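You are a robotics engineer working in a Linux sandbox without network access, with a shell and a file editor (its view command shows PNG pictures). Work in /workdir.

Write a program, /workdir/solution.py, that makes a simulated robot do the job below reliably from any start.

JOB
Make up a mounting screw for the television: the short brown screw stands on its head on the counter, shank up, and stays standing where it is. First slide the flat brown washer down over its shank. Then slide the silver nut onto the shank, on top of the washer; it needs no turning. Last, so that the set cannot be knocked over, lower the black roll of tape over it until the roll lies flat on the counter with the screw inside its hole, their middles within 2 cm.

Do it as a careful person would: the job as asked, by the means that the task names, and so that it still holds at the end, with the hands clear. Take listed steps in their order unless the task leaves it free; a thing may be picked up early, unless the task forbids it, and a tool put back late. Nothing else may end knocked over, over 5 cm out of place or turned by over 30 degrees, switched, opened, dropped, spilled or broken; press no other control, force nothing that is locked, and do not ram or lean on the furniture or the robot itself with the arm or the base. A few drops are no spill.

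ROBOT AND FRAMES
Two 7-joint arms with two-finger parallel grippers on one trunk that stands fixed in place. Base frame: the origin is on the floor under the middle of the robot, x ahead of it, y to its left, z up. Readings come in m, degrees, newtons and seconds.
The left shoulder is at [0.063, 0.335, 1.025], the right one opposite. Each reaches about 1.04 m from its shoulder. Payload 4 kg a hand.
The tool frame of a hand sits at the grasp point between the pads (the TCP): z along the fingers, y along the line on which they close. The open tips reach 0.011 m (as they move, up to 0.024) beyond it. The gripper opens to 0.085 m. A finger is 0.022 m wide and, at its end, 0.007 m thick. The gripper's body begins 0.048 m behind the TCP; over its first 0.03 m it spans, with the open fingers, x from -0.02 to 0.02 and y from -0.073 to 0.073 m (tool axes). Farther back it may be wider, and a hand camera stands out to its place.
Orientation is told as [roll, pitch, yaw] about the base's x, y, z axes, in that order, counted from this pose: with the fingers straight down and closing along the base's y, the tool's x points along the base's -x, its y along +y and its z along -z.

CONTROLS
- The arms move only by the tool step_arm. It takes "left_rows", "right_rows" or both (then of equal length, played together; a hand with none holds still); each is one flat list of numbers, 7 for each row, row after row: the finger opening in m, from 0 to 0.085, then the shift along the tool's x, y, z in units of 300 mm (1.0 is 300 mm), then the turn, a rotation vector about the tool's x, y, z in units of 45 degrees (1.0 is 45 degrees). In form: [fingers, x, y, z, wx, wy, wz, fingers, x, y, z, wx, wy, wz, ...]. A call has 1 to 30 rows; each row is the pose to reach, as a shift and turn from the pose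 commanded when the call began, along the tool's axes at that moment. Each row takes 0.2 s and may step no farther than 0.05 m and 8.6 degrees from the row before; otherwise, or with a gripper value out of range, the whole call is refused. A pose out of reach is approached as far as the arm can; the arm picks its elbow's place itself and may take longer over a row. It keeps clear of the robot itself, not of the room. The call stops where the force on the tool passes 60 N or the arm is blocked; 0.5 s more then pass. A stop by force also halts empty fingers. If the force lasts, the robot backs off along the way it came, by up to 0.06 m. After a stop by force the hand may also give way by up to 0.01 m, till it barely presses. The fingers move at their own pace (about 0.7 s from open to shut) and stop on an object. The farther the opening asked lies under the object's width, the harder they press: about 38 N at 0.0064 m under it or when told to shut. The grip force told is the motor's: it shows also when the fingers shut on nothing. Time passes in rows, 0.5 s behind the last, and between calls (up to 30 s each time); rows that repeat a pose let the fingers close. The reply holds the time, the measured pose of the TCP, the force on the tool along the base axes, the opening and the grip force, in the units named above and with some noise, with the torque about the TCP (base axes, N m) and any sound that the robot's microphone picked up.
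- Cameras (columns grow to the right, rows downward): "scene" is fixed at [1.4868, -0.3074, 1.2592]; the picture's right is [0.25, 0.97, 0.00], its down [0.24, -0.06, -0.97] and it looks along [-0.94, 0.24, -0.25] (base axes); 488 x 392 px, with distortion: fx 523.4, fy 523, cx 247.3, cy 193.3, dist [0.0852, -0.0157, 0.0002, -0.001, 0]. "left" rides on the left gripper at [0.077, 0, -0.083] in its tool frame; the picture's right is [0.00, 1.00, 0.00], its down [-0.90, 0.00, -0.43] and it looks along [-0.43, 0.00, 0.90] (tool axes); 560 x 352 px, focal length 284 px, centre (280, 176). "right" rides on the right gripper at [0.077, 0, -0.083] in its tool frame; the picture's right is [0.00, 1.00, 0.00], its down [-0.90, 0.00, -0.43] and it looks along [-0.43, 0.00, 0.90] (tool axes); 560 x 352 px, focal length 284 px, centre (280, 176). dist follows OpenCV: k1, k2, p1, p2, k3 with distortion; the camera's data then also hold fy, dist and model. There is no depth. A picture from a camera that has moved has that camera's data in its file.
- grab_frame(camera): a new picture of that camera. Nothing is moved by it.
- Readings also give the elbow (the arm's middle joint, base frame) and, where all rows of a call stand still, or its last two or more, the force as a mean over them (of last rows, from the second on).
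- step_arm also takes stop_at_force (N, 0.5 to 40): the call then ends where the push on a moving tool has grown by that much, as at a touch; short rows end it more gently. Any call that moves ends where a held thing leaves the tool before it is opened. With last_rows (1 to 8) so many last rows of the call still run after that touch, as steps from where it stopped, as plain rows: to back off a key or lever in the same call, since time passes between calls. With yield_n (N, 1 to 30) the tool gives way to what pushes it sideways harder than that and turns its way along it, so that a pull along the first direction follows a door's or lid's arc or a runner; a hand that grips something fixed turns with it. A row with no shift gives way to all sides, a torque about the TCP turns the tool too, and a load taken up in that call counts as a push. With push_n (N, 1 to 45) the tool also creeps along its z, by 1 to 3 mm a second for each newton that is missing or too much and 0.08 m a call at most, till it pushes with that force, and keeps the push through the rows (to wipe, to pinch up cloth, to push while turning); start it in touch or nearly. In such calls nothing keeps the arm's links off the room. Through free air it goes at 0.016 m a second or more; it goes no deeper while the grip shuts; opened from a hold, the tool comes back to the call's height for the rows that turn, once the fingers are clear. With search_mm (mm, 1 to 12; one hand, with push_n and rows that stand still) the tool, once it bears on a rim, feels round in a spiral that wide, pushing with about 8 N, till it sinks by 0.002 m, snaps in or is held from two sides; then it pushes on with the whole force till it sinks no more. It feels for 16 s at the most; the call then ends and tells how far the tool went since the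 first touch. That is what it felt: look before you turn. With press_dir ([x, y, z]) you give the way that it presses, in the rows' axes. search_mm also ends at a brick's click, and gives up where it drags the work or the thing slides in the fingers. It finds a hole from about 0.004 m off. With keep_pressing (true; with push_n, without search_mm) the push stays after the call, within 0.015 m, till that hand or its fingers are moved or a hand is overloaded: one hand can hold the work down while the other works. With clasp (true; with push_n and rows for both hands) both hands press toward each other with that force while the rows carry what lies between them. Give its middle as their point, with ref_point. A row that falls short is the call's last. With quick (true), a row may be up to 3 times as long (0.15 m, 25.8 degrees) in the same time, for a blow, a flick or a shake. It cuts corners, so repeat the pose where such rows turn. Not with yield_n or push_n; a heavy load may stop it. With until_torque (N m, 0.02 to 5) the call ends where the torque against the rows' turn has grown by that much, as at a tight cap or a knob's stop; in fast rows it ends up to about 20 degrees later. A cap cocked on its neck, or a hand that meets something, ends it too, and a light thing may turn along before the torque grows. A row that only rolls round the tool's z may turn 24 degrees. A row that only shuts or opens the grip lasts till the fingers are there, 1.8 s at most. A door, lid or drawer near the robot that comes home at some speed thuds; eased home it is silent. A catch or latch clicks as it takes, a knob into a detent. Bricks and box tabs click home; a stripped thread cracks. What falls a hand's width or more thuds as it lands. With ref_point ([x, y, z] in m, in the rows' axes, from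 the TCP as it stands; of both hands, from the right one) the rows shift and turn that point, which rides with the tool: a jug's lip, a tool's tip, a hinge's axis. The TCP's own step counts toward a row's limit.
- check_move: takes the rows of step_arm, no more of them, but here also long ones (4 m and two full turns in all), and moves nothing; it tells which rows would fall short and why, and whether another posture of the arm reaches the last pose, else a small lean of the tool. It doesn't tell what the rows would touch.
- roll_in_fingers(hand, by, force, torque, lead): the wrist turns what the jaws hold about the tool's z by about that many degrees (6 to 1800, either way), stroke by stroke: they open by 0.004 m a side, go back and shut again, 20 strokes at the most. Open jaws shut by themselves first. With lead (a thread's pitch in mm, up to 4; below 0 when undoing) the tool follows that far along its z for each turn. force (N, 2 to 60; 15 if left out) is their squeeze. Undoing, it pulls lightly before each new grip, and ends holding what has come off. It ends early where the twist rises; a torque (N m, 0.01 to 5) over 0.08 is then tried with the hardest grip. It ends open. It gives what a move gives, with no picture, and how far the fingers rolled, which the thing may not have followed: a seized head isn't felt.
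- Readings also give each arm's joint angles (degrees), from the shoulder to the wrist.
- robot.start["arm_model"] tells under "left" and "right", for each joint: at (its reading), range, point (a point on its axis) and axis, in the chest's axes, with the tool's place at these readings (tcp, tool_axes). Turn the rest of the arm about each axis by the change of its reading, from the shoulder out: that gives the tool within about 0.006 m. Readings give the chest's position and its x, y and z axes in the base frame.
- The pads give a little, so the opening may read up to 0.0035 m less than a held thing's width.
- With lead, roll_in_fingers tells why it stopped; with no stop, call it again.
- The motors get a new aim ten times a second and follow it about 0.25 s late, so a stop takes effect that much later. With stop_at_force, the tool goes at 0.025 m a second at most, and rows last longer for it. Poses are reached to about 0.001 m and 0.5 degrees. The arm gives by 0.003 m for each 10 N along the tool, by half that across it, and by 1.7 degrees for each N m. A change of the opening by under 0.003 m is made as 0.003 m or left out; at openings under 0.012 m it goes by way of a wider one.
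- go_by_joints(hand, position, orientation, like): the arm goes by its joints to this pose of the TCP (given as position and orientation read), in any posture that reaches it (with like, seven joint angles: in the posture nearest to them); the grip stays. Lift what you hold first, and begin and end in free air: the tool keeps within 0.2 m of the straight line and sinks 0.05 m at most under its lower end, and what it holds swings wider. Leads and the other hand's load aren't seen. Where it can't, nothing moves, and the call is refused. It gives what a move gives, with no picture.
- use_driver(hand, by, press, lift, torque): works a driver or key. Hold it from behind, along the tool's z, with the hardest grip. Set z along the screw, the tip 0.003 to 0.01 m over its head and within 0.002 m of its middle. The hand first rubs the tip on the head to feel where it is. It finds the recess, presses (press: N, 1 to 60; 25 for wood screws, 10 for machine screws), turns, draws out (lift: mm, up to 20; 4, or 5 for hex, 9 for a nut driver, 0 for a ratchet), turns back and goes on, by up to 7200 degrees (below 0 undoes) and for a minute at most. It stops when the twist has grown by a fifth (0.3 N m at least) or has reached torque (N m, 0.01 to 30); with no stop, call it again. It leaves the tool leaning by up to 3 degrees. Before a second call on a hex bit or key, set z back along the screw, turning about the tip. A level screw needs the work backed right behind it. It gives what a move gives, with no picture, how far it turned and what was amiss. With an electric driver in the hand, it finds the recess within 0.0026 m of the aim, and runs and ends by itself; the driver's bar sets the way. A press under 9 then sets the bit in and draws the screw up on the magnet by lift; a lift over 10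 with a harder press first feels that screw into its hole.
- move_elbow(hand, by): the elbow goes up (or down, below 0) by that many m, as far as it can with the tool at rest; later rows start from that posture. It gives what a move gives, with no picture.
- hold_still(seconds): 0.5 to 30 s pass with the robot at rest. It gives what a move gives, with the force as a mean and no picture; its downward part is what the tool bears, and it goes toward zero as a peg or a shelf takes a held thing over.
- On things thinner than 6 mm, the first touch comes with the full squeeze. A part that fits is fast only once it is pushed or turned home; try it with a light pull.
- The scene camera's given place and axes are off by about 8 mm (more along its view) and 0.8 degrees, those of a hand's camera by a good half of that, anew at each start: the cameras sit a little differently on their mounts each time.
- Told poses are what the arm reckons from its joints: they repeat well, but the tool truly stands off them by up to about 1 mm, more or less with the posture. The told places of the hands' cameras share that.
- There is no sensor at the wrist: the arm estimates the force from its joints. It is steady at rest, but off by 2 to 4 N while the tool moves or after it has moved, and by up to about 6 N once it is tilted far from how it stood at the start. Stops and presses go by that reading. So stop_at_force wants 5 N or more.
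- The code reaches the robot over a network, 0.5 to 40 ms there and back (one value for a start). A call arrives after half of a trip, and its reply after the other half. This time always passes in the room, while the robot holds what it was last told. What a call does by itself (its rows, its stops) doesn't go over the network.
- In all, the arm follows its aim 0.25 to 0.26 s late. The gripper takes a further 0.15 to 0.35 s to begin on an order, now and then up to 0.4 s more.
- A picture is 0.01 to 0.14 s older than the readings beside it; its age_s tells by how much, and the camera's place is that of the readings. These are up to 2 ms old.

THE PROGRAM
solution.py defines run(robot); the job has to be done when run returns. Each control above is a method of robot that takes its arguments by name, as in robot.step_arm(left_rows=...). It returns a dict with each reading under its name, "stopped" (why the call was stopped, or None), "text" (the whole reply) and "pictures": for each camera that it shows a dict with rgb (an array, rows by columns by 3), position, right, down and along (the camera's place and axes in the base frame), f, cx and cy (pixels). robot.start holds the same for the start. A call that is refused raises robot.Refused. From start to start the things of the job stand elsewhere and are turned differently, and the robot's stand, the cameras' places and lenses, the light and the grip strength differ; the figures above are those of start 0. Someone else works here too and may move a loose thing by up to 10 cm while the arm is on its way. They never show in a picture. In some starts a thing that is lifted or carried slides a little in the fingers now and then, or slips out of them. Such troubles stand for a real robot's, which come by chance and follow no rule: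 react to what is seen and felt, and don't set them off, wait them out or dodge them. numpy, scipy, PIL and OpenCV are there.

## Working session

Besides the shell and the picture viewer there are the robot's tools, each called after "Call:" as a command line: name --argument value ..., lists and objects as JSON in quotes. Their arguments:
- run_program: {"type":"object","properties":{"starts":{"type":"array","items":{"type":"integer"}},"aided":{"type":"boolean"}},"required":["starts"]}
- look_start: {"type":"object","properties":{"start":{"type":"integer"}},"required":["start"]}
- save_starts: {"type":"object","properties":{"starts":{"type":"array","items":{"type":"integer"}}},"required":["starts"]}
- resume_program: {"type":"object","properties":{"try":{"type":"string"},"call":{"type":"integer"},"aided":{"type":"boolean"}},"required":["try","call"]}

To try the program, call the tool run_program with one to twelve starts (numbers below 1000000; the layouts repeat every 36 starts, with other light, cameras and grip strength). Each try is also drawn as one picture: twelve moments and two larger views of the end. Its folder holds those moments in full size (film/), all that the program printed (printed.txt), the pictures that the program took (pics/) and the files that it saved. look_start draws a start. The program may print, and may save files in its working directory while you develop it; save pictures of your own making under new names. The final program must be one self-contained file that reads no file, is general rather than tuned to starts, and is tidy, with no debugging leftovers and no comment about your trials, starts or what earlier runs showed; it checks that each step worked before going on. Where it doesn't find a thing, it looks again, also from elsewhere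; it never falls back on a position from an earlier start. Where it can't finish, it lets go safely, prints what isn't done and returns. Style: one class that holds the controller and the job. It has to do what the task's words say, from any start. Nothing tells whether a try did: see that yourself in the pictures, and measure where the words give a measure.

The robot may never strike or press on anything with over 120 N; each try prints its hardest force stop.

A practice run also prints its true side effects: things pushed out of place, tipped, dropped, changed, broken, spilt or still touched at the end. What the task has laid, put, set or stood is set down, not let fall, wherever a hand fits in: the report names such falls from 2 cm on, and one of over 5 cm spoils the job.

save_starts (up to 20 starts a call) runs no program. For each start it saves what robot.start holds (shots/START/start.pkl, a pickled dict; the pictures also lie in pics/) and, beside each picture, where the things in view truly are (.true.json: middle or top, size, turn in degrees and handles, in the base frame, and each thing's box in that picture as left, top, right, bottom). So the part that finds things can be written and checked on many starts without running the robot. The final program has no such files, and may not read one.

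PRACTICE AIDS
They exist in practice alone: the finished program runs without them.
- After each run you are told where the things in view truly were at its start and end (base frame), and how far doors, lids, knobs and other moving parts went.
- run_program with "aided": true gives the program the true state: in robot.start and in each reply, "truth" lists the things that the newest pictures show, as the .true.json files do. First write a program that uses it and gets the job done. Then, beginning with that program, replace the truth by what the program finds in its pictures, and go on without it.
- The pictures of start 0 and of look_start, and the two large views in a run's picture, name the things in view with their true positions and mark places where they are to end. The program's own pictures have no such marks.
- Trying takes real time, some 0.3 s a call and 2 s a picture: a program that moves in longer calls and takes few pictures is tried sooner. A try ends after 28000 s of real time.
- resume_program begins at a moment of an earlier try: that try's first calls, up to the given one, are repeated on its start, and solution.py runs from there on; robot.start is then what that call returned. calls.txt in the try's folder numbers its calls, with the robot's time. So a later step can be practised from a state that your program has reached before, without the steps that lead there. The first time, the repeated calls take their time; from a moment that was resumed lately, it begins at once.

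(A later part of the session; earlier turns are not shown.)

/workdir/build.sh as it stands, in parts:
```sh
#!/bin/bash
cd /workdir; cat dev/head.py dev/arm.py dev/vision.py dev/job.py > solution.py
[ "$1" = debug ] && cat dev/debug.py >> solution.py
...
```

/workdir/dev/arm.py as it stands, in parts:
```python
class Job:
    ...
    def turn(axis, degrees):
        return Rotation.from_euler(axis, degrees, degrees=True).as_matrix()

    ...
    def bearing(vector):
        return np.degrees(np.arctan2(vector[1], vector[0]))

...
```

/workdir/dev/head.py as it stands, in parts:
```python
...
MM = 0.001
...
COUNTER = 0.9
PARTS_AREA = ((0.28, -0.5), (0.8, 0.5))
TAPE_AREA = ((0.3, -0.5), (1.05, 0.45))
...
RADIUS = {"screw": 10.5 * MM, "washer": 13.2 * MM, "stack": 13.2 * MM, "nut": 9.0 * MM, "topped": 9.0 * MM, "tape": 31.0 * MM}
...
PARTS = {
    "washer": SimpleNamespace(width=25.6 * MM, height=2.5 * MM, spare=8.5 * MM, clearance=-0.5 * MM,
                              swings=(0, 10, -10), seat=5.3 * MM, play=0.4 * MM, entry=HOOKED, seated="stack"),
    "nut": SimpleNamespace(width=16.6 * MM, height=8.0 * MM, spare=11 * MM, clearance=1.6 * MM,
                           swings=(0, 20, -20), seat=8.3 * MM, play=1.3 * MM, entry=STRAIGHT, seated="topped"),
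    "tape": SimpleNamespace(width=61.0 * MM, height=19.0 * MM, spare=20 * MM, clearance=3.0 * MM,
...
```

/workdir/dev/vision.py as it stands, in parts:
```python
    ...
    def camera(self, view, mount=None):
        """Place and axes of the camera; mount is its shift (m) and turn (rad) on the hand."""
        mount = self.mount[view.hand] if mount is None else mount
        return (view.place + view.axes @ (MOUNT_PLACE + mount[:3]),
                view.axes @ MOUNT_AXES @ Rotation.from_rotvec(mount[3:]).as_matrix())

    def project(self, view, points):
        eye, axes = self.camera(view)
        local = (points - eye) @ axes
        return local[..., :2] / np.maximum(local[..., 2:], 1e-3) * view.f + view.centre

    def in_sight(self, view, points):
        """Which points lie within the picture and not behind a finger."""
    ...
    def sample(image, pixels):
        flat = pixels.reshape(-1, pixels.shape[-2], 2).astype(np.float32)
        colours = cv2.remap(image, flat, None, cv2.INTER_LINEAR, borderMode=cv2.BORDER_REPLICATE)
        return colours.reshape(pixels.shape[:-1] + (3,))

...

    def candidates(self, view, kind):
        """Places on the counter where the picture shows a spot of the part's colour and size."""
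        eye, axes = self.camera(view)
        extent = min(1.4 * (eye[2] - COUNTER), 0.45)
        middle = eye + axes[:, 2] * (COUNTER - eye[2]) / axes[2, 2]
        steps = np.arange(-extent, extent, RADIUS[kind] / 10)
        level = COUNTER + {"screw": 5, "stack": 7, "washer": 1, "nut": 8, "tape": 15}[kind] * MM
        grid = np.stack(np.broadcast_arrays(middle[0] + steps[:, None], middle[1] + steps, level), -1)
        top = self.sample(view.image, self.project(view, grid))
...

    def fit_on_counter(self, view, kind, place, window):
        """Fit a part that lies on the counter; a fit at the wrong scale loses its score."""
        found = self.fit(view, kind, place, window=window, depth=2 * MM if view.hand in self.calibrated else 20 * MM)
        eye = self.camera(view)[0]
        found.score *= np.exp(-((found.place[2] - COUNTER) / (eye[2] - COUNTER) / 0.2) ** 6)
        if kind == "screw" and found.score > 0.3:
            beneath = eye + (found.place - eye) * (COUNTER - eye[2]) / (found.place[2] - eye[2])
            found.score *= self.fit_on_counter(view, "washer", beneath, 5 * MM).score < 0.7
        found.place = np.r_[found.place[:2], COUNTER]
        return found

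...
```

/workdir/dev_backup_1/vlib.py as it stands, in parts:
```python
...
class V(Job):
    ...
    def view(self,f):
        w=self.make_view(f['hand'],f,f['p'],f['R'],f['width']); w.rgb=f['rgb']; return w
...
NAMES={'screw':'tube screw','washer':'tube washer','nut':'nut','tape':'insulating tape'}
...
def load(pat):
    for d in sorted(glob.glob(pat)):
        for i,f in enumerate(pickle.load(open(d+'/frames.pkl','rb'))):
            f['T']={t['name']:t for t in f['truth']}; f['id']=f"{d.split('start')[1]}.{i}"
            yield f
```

View /workdir/view/a.png

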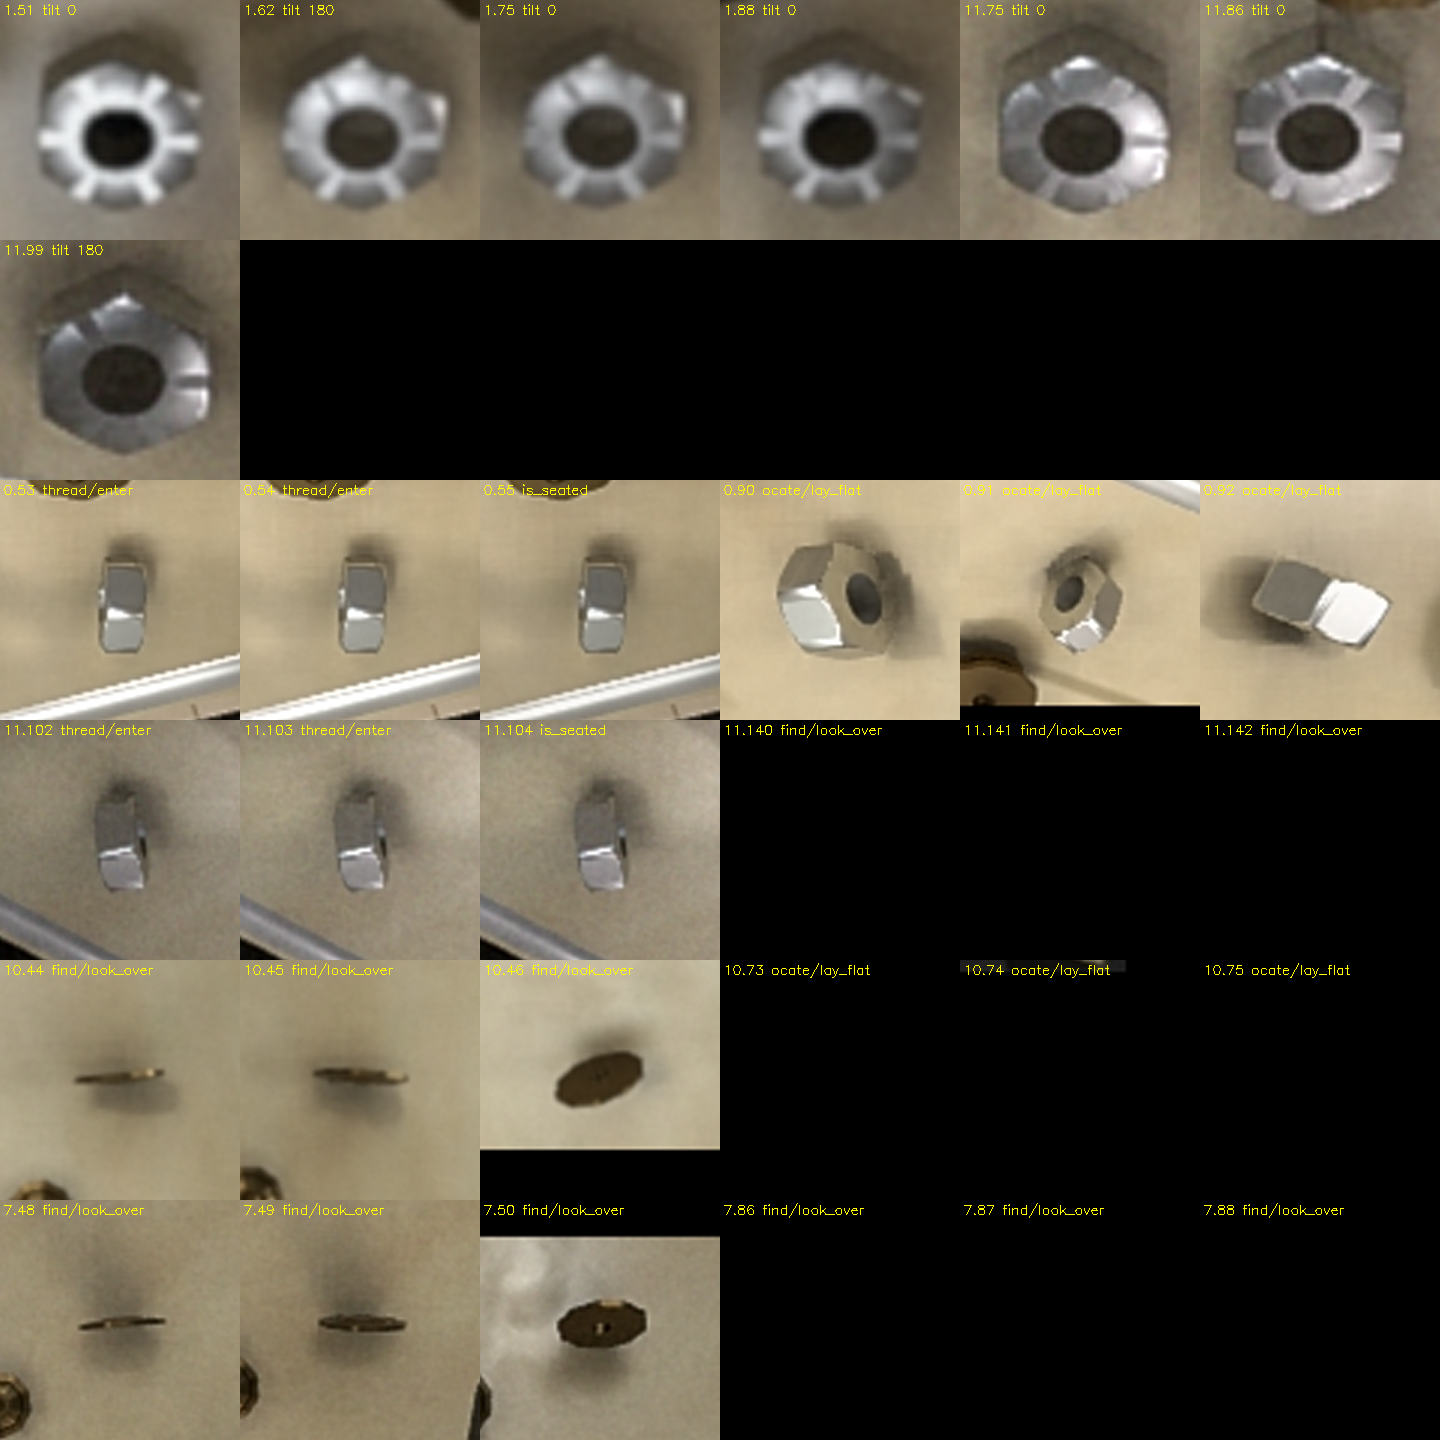

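```bash
cd /workdir; python3 - <<'E'
s=open('dev/vision.py').read()
i,j=s.index('    def candidates'),s.index('    def fit_on_counter')
s=s[:i]+'''    def plan_view(self, view, kind, height):
        """The picture redrawn from above for things at a height, ten cells to the part's radius.

        Gives the cells' places, which of them count, their brightness and their likeness to the part's colour.
        """
        eye, axes = self.camera(view)
        extent = min(1.4 * (eye[2] - COUNTER), 0.45)
        middle = eye + axes[:, 2] * (COUNTER - eye[2]) / axes[2, 2]
        steps = np.arange(-extent, extent, RADIUS[kind] / 10)
        grid = np.stack(np.broadcast_arrays(middle[0] + steps[:, None], middle[1] + steps, COUNTER + height), -1)
        top = self.sample(view.image, self.project(view, grid))
        ground = cv2.medianBlur(np.clip(top, 0, 255).astype(np.uint8), 55).astype(np.float32)
        red, _, blue = np.moveaxis(np.log((top + 8) / (ground + 8)), -1, 0)
        if kind == "nut":
            likeness = np.clip((blue - red) / 0.2, -1, 1)
        elif kind == "tape":
            likeness = np.clip(-red / 0.7, 0, 1) - np.clip((red - blue) / 0.3, 0, 1)
        else:
            likeness = np.minimum(np.clip(-blue / 0.6, 0, 1), np.clip((red - blue) / 0.15, 0, 1))
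        near, far = TAPE_AREA if kind == "tape" else PARTS_AREA
        counts = self.in_sight(view, grid) & ((grid[..., :2] > near) & (grid[..., :2] < far)).all(-1)
        return grid, counts, blue, likeness

    @staticmethod
    def mean_over(image, patch):
        return cv2.filter2D(image, -1, patch / patch.sum())

    @staticmethod
    def peaks(response, least):
        """The cells of the five highest peaks of a response."""
        cells = np.argwhere((response == cv2.dilate(response, np.ones((15, 15)))) & (response > least))
        return sorted(map(tuple, cells), key=lambda cell: -response[cell])[:5]

    def candidates(self, view, kind):
        """Places on the counter where the picture shows a spot of the part's colour and size."""
        height = {"screw": 5, "stack": 7, "washer": 1, "nut": 8, "tape": 15}[kind] * MM
        grid, counts, brightness, likeness = self.plan_view(view, kind, height)
        distance = np.hypot(*np.mgrid[-17:18, -17:18])

        def mean(image, inner, outer):
            return self.mean_over(image, (distance >= inner) & (distance < outer))

        response = mean(likeness, 6.5 if kind in ("tape", "stack") else 3, 9.5) - mean(np.abs(likeness), 12, 17)
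        if kind == "nut":
            response = response / 2 + np.minimum(mean(brightness, 5.5, 8.5) - mean(brightness, 0, 3.5), 1) / 2
        return [np.r_[grid[cell][:2], COUNTER] for cell in self.peaks(response * counts, 0.12)]

    def on_edge(self, view, kind):
        """Poses in which the part may stand on edge: from above it is then a bar of its colour."""
        part = PARTS[kind]
        grid, counts, _, likeness = self.plan_view(view, kind, 0.65 * part.width)
        half = 5 * part.height / RADIUS[kind]
        turns = [self.turn("z", direction) for direction in range(0, 180, 10)]
        responses = []
        for axes in turns:
            across, along = np.abs(np.tensordot(axes[:2, :2].T, np.mgrid[-19:20, -19:20], 1))
            beyond = np.maximum(across - half, along - 10)
            ends = (beyond > 2) & (beyond < 7) & (across < half + 1)
            responses.append(self.mean_over(likeness, beyond < 0) - self.mean_over(np.abs(likeness), ends) / 2
                             - self.mean_over(np.abs(likeness), (beyond > 1.5) & (beyond < 5)))
        response, best = np.max(responses, 0) * counts, np.argmax(responses, 0)
        return [SimpleNamespace(middle=np.r_[grid[cell][:2], COUNTER + part.width / 2], score=response[cell],
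                                axes=turns[best[cell]] @ self.turn("y", 90)) for cell in self.peaks(response, 0.1)]

'''+s[j:]
open('dev/vision.py','w').write(s)
E
cat > dev/t_edge.py <<'E'
import sys; sys.path.insert(0,'/workdir/dev')
from vlib import *
v=V()
for pat,k in (('runs/021_start0','nut'),('runs/021_start11','nut'),('runs/021_start10','washer'),('runs/021_start7','washer'),('runs/021_start3','washer'),('runs/020_start11','washer')):
    n=NAMES[k]; F=list(load(pat)); last=None; print(pat)
    for f in F:
        last=f['T'].get(n,last)
        if not last or last['tilt']!=90: continue
        v.mount[f['hand']]=f['mount']; w=v.view(f); c=np.array(last['centre'])
        if not v.in_sight(w,c): continue
        R=v.on_edge(w,k); ray=c-v.camera(w)[0]
        g=[r for r in R if np.linalg.norm(r.middle-c)<.015]; b=[r for r in R if np.linalg.norm(r.middle-c)>=.015]
        print('  ',f['id'],f['tag'][-9:],'offvert',round(np.degrees(np.arctan2(np.hypot(*ray[:2]),-ray[2]))),[(round(float(r.score),2),((r.middle-c)*1000).round(1).tolist(),round(v.bearing(r.axes[:,2]))) for r in g],'false',[(round(float(r.score),2),r.middle[:2].round(2).tolist()) for r in b[:2]])
E
python3 dev/t_edge.py
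```

```text
runs/021_start0
   0.53 ead/enter offvert 42 [(0.69, [-0.7, -0.2, 0.3], 70)] false [(0.33, [0.44, 0.29]), (0.33, [0.44, 0.16])]
   0.54 ead/enter offvert 42 [(0.69, [-0.7, -0.2, 0.3], 70)] false [(0.34, [0.44, 0.16]), (0.32, [0.44, 0.29])]
   0.55 is_seated offvert 42 [(0.68, [-0.7, -0.2, 0.3], 70)] false [(0.34, [0.44, 0.29]), (0.33, [0.44, 0.16])]
   0.56 is_seated offvert 24 [(0.33, [0.5, 2.1, 0.3], 20)] false [(0.31, [0.43, 0.13]), (0.25, [0.43, 0.15])]
   0.57 is_seated offvert 30 [(0.49, [0.4, -5.2, 0.3], 70)] false [(0.36, [0.41, 0.25]), (0.27, [0.43, 0.16])]
   0.58 lay_flat offvert 41 [(0.66, [-0.4, -0.2, 0.3], 70)] false [(0.32, [0.44, 0.29]), (0.3, [0.44, 0.16])]
   0.59 lay_flat offvert 24 [(0.33, [1.4, 1.2, 0.3], 20)] false [(0.31, [0.43, 0.13]), (0.27, [0.43, 0.15])]
   0.60 lay_flat offvert 30 [(0.5, [-0.0, -5.1, 0.3], 70)] false [(0.35, [0.41, 0.25]), (0.25, [0.43, 0.16])]
   0.61 look_over offvert 7 [(0.5, [0.3, -0.2, 0.3], 90)] false [(0.4, [0.43, 0.3]), (0.28, [0.42, 0.18])]
   0.62 look_over offvert 2 [(0.52, [-2.0, 0.1, 0.3], 90)] false [(0.32, [0.43, 0.19]), (0.29, [0.43, 0.3])]
   0.65 look_over offvert 33 [(0.56, [-3.1, -2.7, 0.3], 60)] false [(0.3, [0.43, 0.28]), (0.28, [0.43, 0.35])]
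   0.74 look_over offvert 7 [(0.51, [-1.3, 0.0, 0.3], 90)] false [(0.39, [0.43, 0.3]), (0.28, [0.41, 0.18])]
   0.75 /lay_flat offvert 41 [(0.69, [-0.2, -0.5, 0.3], 70)] false [(0.34, [0.44, 0.29]), (0.31, [0.44, 0.16])]
   0.76 /lay_flat offvert 24 [(0.3, [1.6, 1.3, 0.3], 30)] false [(0.29, [0.43, 0.13]), (0.24, [0.62, 0.12])]
   0.77 /lay_flat offvert 30 [(0.5, [1.1, -4.9, 0.3], 70)] false [(0.36, [0.41, 0.25]), (0.27, [0.43, 0.16])]
   0.78 /lay_flat offvert 46 [(0.34, [-1.8, -7.9, 0.3], 50)] false [(0.48, [0.43, 0.36]), (0.46, [0.44, 0.26])]
   0.80 /lay_flat offvert 54 [(0.58, [-1.2, -7.4, 0.3], 60), (0.39, [-3.9, 4.3, 0.3], 130)] false [(0.36, [0.43, 0.26]), (0.32, [0.43, 0.33])]
   0.82 /lay_flat offvert 53 [(0.39, [4.0, 3.2, 0.3], 80)] false [(0.37, [0.41, 0.13]), (0.37, [0.41, 0.16])]
   0.83 /lay_flat offvert 45 [(0.6, [0.9, -0.9, 0.3], 50)] false [(0.31, [0.33, 0.22]), (0.29, [0.42, 0.12])]
   0.84 /lay_flat offvert 32 [(0.62, [0.5, -0.1, 0.3], 70)] false [(0.32, [0.43, 0.26]), (0.3, [0.44, 0.1])]
   0.85 /lay_flat offvert 30 [(0.39, [3.1, 2.1, 0.3], 60)] false [(0.51, [0.39, 0.31]), (0.41, [0.43, 0.09])]
   0.86 /lay_flat offvert 29 [(0.56, [-2.7, -2.8, 0.3], 60)] false [(0.33, [0.43, 0.19]), (0.27, [0.41, 0.21])]
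   0.87 /lay_flat offvert 37 [(0.55, [1.3, 3.5, 0.3], 60)] false [(0.45, [0.41, 0.06]), (0.32, [0.43, 0.02])]
   0.88 /lay_flat offvert 49 [(0.52, [2.5, 4.7, 0.3], 90)] false [(0.35, [0.42, 0.21]), (0.28, [0.39, 0.3])]
   0.89 /lay_flat offvert 22 [(0.6, [0.1, -0.6, 0.3], 70)] false [(0.29, [0.43, 0.09]), (0.28, [0.43, 0.02])]
   0.90 /lay_flat offvert 37 [(0.51, [-1.4, 5.3, 0.3], 60)] false [(0.28, [0.43, 0.17]), (0.28, [0.43, 0.13])]
   0.91 /lay_flat offvert 52 [(0.52, [4.4, 4.8, 0.3], 90)] false [(0.34, [0.36, 0.26]), (0.3, [0.42, 0.18])]
   0.92 /lay_flat offvert 29 [(0.62, [-0.3, -0.3, 0.3], 70)] false [(0.29, [0.36, 0.17]), (0.27, [0.36, 0.2])]
runs/021_start11
   11.102 ead/enter offvert 43 [(0.48, [0.5, 0.4, 0.3], 130)] false [(0.28, [0.39, 0.08]), (0.21, [0.39, 0.04])]
   11.103 ead/enter offvert 43 [(0.47, [0.5, 0.4, 0.3], 130)] false [(0.27, [0.39, 0.08]), (0.22, [0.39, 0.04])]
   11.104 is_seated offvert 43 [(0.51, [0.5, 0.4, 0.3], 130)] false [(0.28, [0.39, 0.08]), (0.22, [0.39, 0.04])]
   11.105 is_seated offvert 28 [] false [(0.43, [0.38, -0.03]), (0.28, [0.38, -0.06])]
   11.106 is_seated offvert 27 [(0.51, [0.5, -3.9, 0.3], 130)] false [(0.36, [0.38, -0.01]), (0.32, [0.38, -0.02])]
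   11.107 lay_flat offvert 43 [(0.49, [0.3, 0.1, 0.3], 130)] false [(0.29, [0.39, 0.08]), (0.22, [0.39, 0.05])]
   11.108 lay_flat offvert 28 [] false [(0.45, [0.38, -0.03]), (0.29, [0.38, -0.06])]
   11.109 lay_flat offvert 27 [(0.52, [1.0, -3.1, 0.3], 130)] false [(0.31, [0.38, -0.01]), (0.29, [0.38, -0.11])]
   11.110 look_over offvert 8 [(0.56, [-1.4, -2.1, 0.3], 150)] false [(0.44, [0.37, 0.0]), (0.4, [0.36, -0.08])]
   11.111 look_over offvert 5 [(0.54, [-1.5, -1.6, 0.3], 140)] false [(0.39, [0.38, -0.2]), (0.29, [0.38, -0.09])]
   11.112 look_over offvert 30 [(0.51, [-0.9, -0.7, 0.3], 90)] false [(0.44, [0.38, 0.01]), (0.37, [0.76, -0.15])]
   11.113 look_over offvert 33 [(0.3, [-4.7, 2.5, 0.3], 120)] false [(0.46, [0.37, -0.21]), (0.44, [0.38, -0.34])]
   11.123 look_over offvert 8 [(0.55, [-1.9, -2.5, 0.3], 140)] false [(0.43, [0.37, 0.0]), (0.33, [0.37, -0.08])]
   11.124 /lay_flat offvert 43 [(0.49, [0.2, -0.6, 0.3], 130)] false [(0.26, [0.39, 0.08]), (0.25, [0.36, -0.03])]
   11.125 /lay_flat offvert 28 [] false [(0.44, [0.38, -0.03]), (0.29, [0.38, -0.06])]
   11.126 /lay_flat offvert 27 [(0.51, [0.4, -4.1, 0.3], 130)] false [(0.32, [0.38, -0.01]), (0.31, [0.38, -0.03])]
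   11.128 /lay_flat offvert 52 [(0.56, [3.2, 3.6, 0.3], 140)] false [(0.31, [0.28, -0.03]), (0.22, [0.3, -0.15])]
   11.129 /lay_flat offvert 56 [(0.35, [6.5, -0.8, 0.3], 130)] false [(0.38, [0.36, -0.07]), (0.37, [0.34, -0.06])]
   11.130 look_over offvert 14 [(0.59, [-0.6, -0.6, 0.3], 120)] false [(0.46, [0.28, 0.19]), (0.28, [0.38, -0.09])]
   11.131 look_over offvert 6 [(0.59, [-1.4, -0.7, 0.3], 130)] false [(0.4, [0.38, -0.2]), (0.26, [0.38, -0.09])]
   11.132 look_over offvert 33 [(0.31, [-4.0, 2.6, 0.3], 120)] false [(0.5, [0.37, -0.21]), (0.46, [0.38, -0.34])]
   11.133 look_over offvert 30 [(0.53, [-0.3, -0.4, 0.3], 110)] false [(0.44, [0.38, 0.01]), (0.32, [0.37, 0.01])]
runs/021_start10
   10.44 look_over offvert 1 [(0.65, [0.9, 0.2, -0.2], 150)] false [(0.82, [0.33, 0.1]), (0.49, [0.29, 0.14])]
   10.45 look_over offvert 19 [(0.77, [2.1, 2.7, -0.2], 160)] false [(0.65, [0.33, 0.16]), (0.63, [0.31, 0.22])]
   10.46 look_over offvert 30 [(0.67, [-0.3, -1.1, -0.2], 170)] false [(0.46, [0.33, -0.14]), (0.44, [0.73, 0.08])]
   10.57 look_over offvert 1 [(0.64, [0.5, -0.6, -0.2], 150)] false [(0.78, [0.33, 0.09]), (0.51, [0.33, -0.09])]
   10.58 /lay_flat offvert 19 [(0.78, [2.0, -0.8, -0.2], 150)] false [(0.52, [0.44, 0.16]), (0.42, [0.34, 0.2])]
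   10.59 /lay_flat offvert 35 [(0.64, [1.3, -2.2, -0.2], 150)] false [(0.51, [0.43, 0.16]), (0.38, [0.39, 0.33])]
   10.60 /lay_flat offvert 43 [(0.63, [-1.5, -1.5, -0.2], 10)] false [(0.52, [0.43, 0.16]), (0.51, [0.33, 0.23])]
   10.64 /lay_flat offvert 19 [(0.77, [1.8, -1.0, -0.2], 150)] false [(0.53, [0.44, 0.15]), (0.37, [0.34, 0.2])]
   10.65 /lay_flat offvert 34 [(0.63, [1.1, -1.4, -0.2], 150)] false [(0.52, [0.43, 0.16]), (0.35, [0.32, 0.21])]
   10.66 /lay_flat offvert 44 [(0.63, [-2.1, -2.1, -0.2], 10)] false [(0.54, [0.43, 0.16]), (0.49, [0.33, 0.23])]
runs/021_start7
   7.48 look_over offvert 2 [(0.71, [-0.8, -0.1, -0.2], 30)] false [(0.6, [0.34, 0.07]), (0.49, [0.38, -0.06])]
   7.49 look_over offvert 13 [(0.86, [-0.9, 0.4, -0.2], 30)] false [(0.77, [0.38, 0.0]), (0.46, [0.5, -0.03])]
   7.50 look_over offvert 29 [(0.64, [-3.0, -1.7, -0.2], 30)] false [(0.73, [0.33, 0.16]), (0.63, [0.36, 0.17])]
   7.51 look_over offvert 34 [(0.65, [-4.4, -2.5, -0.2], 10)] false [(0.73, [0.37, -0.15]), (0.61, [0.31, -0.21])]
   7.61 look_over offvert 1 [(0.55, [-1.3, -3.1, -0.2], 30)] false [(0.61, [0.77, 0.02]), (0.58, [0.54, 0.06])]
   7.62 /lay_flat offvert 14 [(0.69, [-1.8, -7.2, -0.2], 30)] false [(0.61, [0.5, 0.06]), (0.47, [0.51, -0.05])]
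   7.63 /lay_flat offvert 41 [] false [(0.61, [0.53, -0.06]), (0.49, [0.5, -0.04])]
   7.64 /lay_flat offvert 38 [(0.88, [-1.1, 8.0, -0.2], 30)] false [(0.66, [0.4, 0.03]), (0.48, [0.4, -0.01])]
   7.65 /lay_flat offvert 40 [(0.56, [2.2, 4.7, -0.2], 10)] false [(0.68, [0.51, 0.16]), (0.67, [0.51, -0.04])]
   7.66 /lay_flat offvert 42 [] false [(0.65, [0.54, -0.05]), (0.58, [0.49, -0.03])]
   7.68 /lay_flat offvert 17 [(0.65, [-2.4, -6.0, -0.2], 30)] false [(0.62, [0.5, 0.05]), (0.47, [0.51, -0.05])]
   7.69 /lay_flat offvert 41 [(0.59, [-8.7, 6.5, -0.2], 60)] false [(0.49, [0.49, -0.04]), (0.47, [0.6, -0.09])]
   7.70 /lay_flat offvert 36 [(0.92, [-0.1, 5.5, -0.2], 30)] false [(0.56, [0.4, 0.01]), (0.44, [0.51, -0.03])]
   7.74 /lay_flat offvert 30 [(0.82, [-0.2, -6.4, -0.2], 40)] false [(0.62, [0.53, 0.03]), (0.6, [0.51, -0.05])]
   7.75 /lay_flat offvert 33 [(0.69, [-11.9, -2.5, -0.2], 80)] false [(0.62, [0.64, -0.11]), (0.47, [0.5, -0.04])]
   7.76 look_over offvert 0 [(0.56, [-2.0, -4.6, -0.2], 130)] false [(0.62, [0.77, 0.02]), (0.59, [0.54, 0.06])]
   7.77 look_over offvert 13 [(0.66, [-0.5, -0.4, -0.2], 130)] false [(0.63, [0.39, -0.01]), (0.6, [0.53, 0.12])]
   7.78 look_over offvert 29 [(0.89, [-2.7, -0.1, -0.2], 130)] false [(0.64, [0.36, 0.16]), (0.63, [0.33, 0.16])]
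   7.79 look_over offvert 35 [(0.94, [-1.9, -1.8, -0.2], 140)] false [(0.71, [0.37, -0.15]), (0.66, [0.31, -0.21])]
runs/021_start3
   3.46 look_over offvert 1 [(0.72, [-0.3, 0.6, -0.2], 20)] false [(0.47, [0.53, -0.14]), (0.43, [0.35, 0.04])]
   3.47 look_over offvert 27 [(0.65, [1.7, -0.0, -0.2], 10)] false [(0.51, [0.45, -0.43]), (0.5, [0.31, -0.2])]
   3.50 look_over offvert 35 [(0.68, [1.3, 1.5, -0.2], 30)] false [(0.58, [0.33, -0.06]), (0.58, [0.33, 0.17])]
   3.51 look_over offvert 41 [(0.9, [0.1, -0.3, -0.2], 20)] false [(0.67, [0.52, -0.14]), (0.55, [0.75, -0.36])]
   3.53 look_over offvert 44 [(0.62, [4.1, -1.1, -0.2], 0)] false [(0.63, [0.53, -0.14]), (0.58, [0.45, -0.37])]
   3.59 look_over offvert 1 [(0.73, [-0.3, 0.3, -0.2], 30)] false [(0.55, [0.35, 0.04]), (0.49, [0.38, -0.1])]
   3.60 /lay_flat offvert 17 [(0.87, [-0.6, 1.3, -0.2], 20)] false [(0.48, [0.52, -0.14]), (0.37, [0.42, -0.18])]
   3.61 /lay_flat offvert 36 [(0.68, [3.5, -1.4, -0.2], 0)] false [(0.73, [0.38, -0.11]), (0.62, [0.38, -0.06])]
   3.62 /lay_flat offvert 42 [(0.63, [1.7, 2.2, -0.2], 40)] false [(0.5, [0.52, -0.14]), (0.32, [0.41, -0.18])]
   3.63 /lay_flat offvert 16 [(0.9, [0.1, 0.9, -0.2], 20)] false [(0.46, [0.53, -0.13]), (0.35, [0.42, -0.18])]
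   3.64 /lay_flat offvert 37 [(0.65, [2.7, 0.5, -0.2], 10)] false [(0.52, [0.38, -0.12]), (0.51, [0.52, -0.14])]
   3.65 /lay_flat offvert 42 [(0.63, [1.5, 2.4, -0.2], 40)] false [(0.53, [0.52, -0.14]), (0.3, [0.45, -0.28])]
   3.72 /lay_flat offvert 41 [(0.79, [1.2, -2.3, -0.2], 20)] false [(0.7, [0.53, -0.14]), (0.34, [0.46, -0.14])]
   3.74 /lay_flat offvert 42 [(0.53, [-6.1, -3.8, -0.2], 30)] false [(0.56, [0.45, -0.42]), (0.53, [0.45, -0.35])]
   3.76 /lay_flat offvert 45 [(0.58, [-7.8, -1.5, -0.2], 0), (0.57, [5.4, -1.5, -0.2], 160)] false [(0.56, [0.52, -0.14]), (0.47, [0.34, -0.09])]
   3.77 /lay_flat offvert 55 [(0.6, [4.4, -6.8, -0.2], 90), (0.6, [-6.1, 9.1, -0.2], 80)] false [(0.64, [0.52, -0.13]), (0.4, [0.39, -0.18])]
runs/020_start11
   11.24  offvert 29 [(0.65, [-0.8, 2.8, -0.2], 100)] false [(0.49, [0.38, 0.06]), (0.48, [0.37, -0.01])]
   11.25  offvert 29 [(0.65, [-0.8, 2.8, -0.2], 100)] false [(0.47, [0.38, 0.06]), (0.47, [0.45, -0.04])]
   11.26  offvert 40 [(0.67, [-4.6, 2.4, -0.2], 120)] false [(0.94, [0.38, -0.09]), (0.54, [0.38, 0.09])]
   11.27  offvert 9 [(0.83, [1.6, 1.6, -0.2], 90)] false [(0.48, [0.46, -0.04]), (0.43, [0.38, -0.09])]
```

```bash
cd /workdir; python3 - <<'E'
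def sub(f,a,b):
    s=open(f).read(); assert s.count(a)==1,(f,a,s.count(a)); open(f,'w').write(s.replace(a,b))
H,A,V,J='dev/head.py','dev/arm.py','dev/vision.py','dev/job.py'
sub(V,'''        response, best = np.max(responses, 0) * counts, np.argmax(responses, 0)
        return [SimpleNamespace(middle=np.r_[grid[cell][:2], COUNTER + part.width / 2], score=response[cell],
                                axes=turns[best[cell]] @ self.turn("y", 90)) for cell in self.peaks(response, 0.1)]
''','''        shade = np.log(self.sample(view.image, self.project(view, grid)).mean(-1) + 20)
        around = np.abs(np.hypot(*np.mgrid[-19:20, -19:20]) - 16.5) < 2.5
        clutter = np.sqrt(np.abs(self.mean_over(shade ** 2, around) - self.mean_over(shade, around) ** 2))
        response, best = (np.max(responses, 0) - 1.5 * clutter) * counts, np.argmax(responses, 0)
        return [SimpleNamespace(middle=np.r_[grid[cell][:2], COUNTER + part.width / 2], score=response[cell],
                                axes=turns[best[cell]] @ self.turn("y", 90)) for cell in self.peaks(response, 0.1)]
''')
E
python3 dev/t_edge.py | grep -E "runs|look_over"; ./lg.sh runs/021_start7 150 | grep -v hints | tail -32
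```

```text
runs/021_start0
   0.61 look_over offvert 7 [(0.37, [0.3, -0.2, 0.3], 90)] false [(0.15, [0.43, 0.08]), (0.12, [0.44, 0.24])]
   0.62 look_over offvert 2 [(0.45, [-2.0, 0.1, 0.3], 90)] false [(0.17, [0.43, 0.09]), (0.12, [0.43, 0.06])]
   0.65 look_over offvert 33 [(0.39, [-3.1, -2.7, 0.3], 60)] false [(0.11, [0.59, 0.36])]
   0.74 look_over offvert 7 [(0.37, [-1.3, -2.7, 0.3], 0)] false [(0.13, [0.46, 0.28]), (0.13, [0.43, 0.08])]
runs/021_start11
   11.110 look_over offvert 8 [(0.49, [-0.5, -1.2, 0.3], 150)] false []
   11.111 look_over offvert 5 [(0.5, [-1.5, -1.6, 0.3], 140)] false []
   11.112 look_over offvert 30 [(0.38, [0.9, -0.7, 0.3], 110)] false [(0.11, [0.39, -0.05]), (0.1, [0.38, 0.18])]
   11.113 look_over offvert 33 [] false [(0.13, [0.38, 0.01])]
   11.123 look_over offvert 8 [(0.49, [-0.1, -0.7, 0.3], 150)] false [(0.11, [0.38, 0.13])]
   11.130 look_over offvert 14 [(0.53, [-0.6, -1.5, 0.3], 130)] false []
   11.131 look_over offvert 6 [(0.54, [-1.4, -1.6, 0.3], 140)] false []
   11.132 look_over offvert 33 [] false [(0.12, [0.38, 0.0])]
   11.133 look_over offvert 30 [(0.41, [0.6, -0.4, 0.3], 110)] false [(0.17, [0.66, 0.04]), (0.13, [0.39, -0.04])]
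runs/021_start10
   10.44 look_over offvert 1 [(0.61, [0.9, 0.2, -0.2], 150)] false [(0.33, [0.44, 0.15]), (0.21, [0.44, -0.12])]
   10.45 look_over offvert 19 [(0.69, [2.1, 2.7, -0.2], 160)] false [(0.41, [0.44, 0.16]), (0.2, [0.4, 0.03])]
   10.46 look_over offvert 30 [(0.61, [-0.3, -1.1, -0.2], 170)] false [(0.27, [0.44, -0.13]), (0.18, [0.41, 0.02])]
   10.57 look_over offvert 1 [(0.59, [0.5, -0.6, -0.2], 150)] false [(0.33, [0.44, 0.15]), (0.23, [0.44, -0.12])]
runs/021_start7
   7.48 look_over offvert 2 [(0.64, [-0.8, -0.1, -0.2], 30)] false [(0.4, [0.51, -0.05]), (0.21, [0.45, -0.12])]
   7.49 look_over offvert 13 [(0.78, [-0.9, 0.4, -0.2], 30)] false [(0.36, [0.51, -0.04]), (0.22, [0.41, 0.18])]
   7.50 look_over offvert 29 [(0.51, [-3.0, -1.7, -0.2], 30)] false [(0.5, [0.33, 0.16]), (0.4, [0.5, -0.04])]
   7.51 look_over offvert 34 [(0.57, [-4.4, -2.5, -0.2], 10)] false [(0.54, [0.51, -0.05]), (0.4, [0.45, -0.44])]
   7.61 look_over offvert 1 [(0.49, [0.0, -4.4, -0.2], 30)] false [(0.4, [0.51, -0.05]), (0.21, [0.45, -0.29])]
   7.76 look_over offvert 0 [(0.49, [-2.0, -4.6, -0.2], 130)] false [(0.37, [0.51, -0.05]), (0.19, [0.45, -0.29])]
   7.77 look_over offvert 13 [(0.61, [-0.5, -0.4, -0.2], 130)] false [(0.35, [0.51, -0.04]), (0.22, [0.45, -0.22])]
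   7.78 look_over offvert 29 [(0.75, [-2.7, -0.1, -0.2], 130)] false [(0.41, [0.5, -0.04]), (0.37, [0.33, 0.16])]
   7.79 look_over offvert 35 [(0.87, [-1.9, -1.8, -0.2], 140)] false [(0.5, [0.5, -0.05]), (0.38, [0.45, -0.43])]
runs/021_start3
   3.46 look_over offvert 1 [(0.66, [-0.3, 0.6, -0.2], 20)] false [(0.43, [0.53, -0.14]), (0.24, [0.45, -0.13])]
   3.47 look_over offvert 27 [(0.43, [-2.3, -0.0, -0.2], 10)] false [(0.44, [0.45, -0.43]), (0.42, [0.52, -0.14])]
   3.50 look_over offvert 35 [(0.59, [-3.9, 1.5, -0.2], 30)] false [(0.42, [0.51, -0.13]), (0.33, [0.33, 0.17])]
   3.51 look_over offvert 41 [(0.79, [1.5, -2.9, -0.2], 20)] false [(0.58, [0.52, -0.14]), (0.4, [0.46, -0.37])]
   3.53 look_over offvert 44 [(0.49, [-5.2, -2.4, -0.2], 0)] false [(0.5, [0.45, -0.37]), (0.48, [0.52, -0.14])]
   3.59 look_over offvert 1 [(0.68, [-0.3, 0.3, -0.2], 30)] false [(0.43, [0.53, -0.14]), (0.22, [0.45, -0.13])]
runs/020_start11
 460.3 look_over [ 0.55 -0.06 0.9 ]
 462.6 PIC 76 left {'washer': ([0.543, -0.055, 0.913], 90)}
 462.6 look_over [0.55 0. 0.9 ]
 465.3 PIC 77 left 
 465.3 look_over [ 0.4 -0.08 0.9 ]
 465.3 park
 472.6 PIC 78 right 
 472.6 look_over [ 0.47 -0.22 0.9 ]
 476.3 PIC 79 right 
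 476.3 look_over [ 0.68 -0.22 0.9 ]
 479.9 PIC 80 right 
 479.9 look_over [ 0.78 -0.03 0.9 ]
 483.2 PIC 81 right 
 483.2 look_over [0.47 0.2 0.9 ]
 483.2 park
 491.1 PIC 82 left 
 491.1 look_over [0.68 0.18 0.9 ]
 495.2 PIC 83 left 
 495.2 look_over [ 0.62 -0.36 0.9 ]
 495.2 park
 503.0 PIC 84 right 
 503.0 look_over [ 0.42 -0.36 0.9 ]
 506.7 PIC 85 right 
 506.7 look_over [ 0.85 -0.2 0.9 ]
 511.7 PIC 86 right 
 511.7 look_over [0.6 0.33 0.9 ]
 511.7 park
 520.0 PIC 87 left 
 520.0 look_over [0.4 0.36 0.9 ]
 523.7 PIC 88 left 
 523.7 *** Not done: washer, nut, tape not in place; the washer is nowhere to be seen
 523.7 park
```

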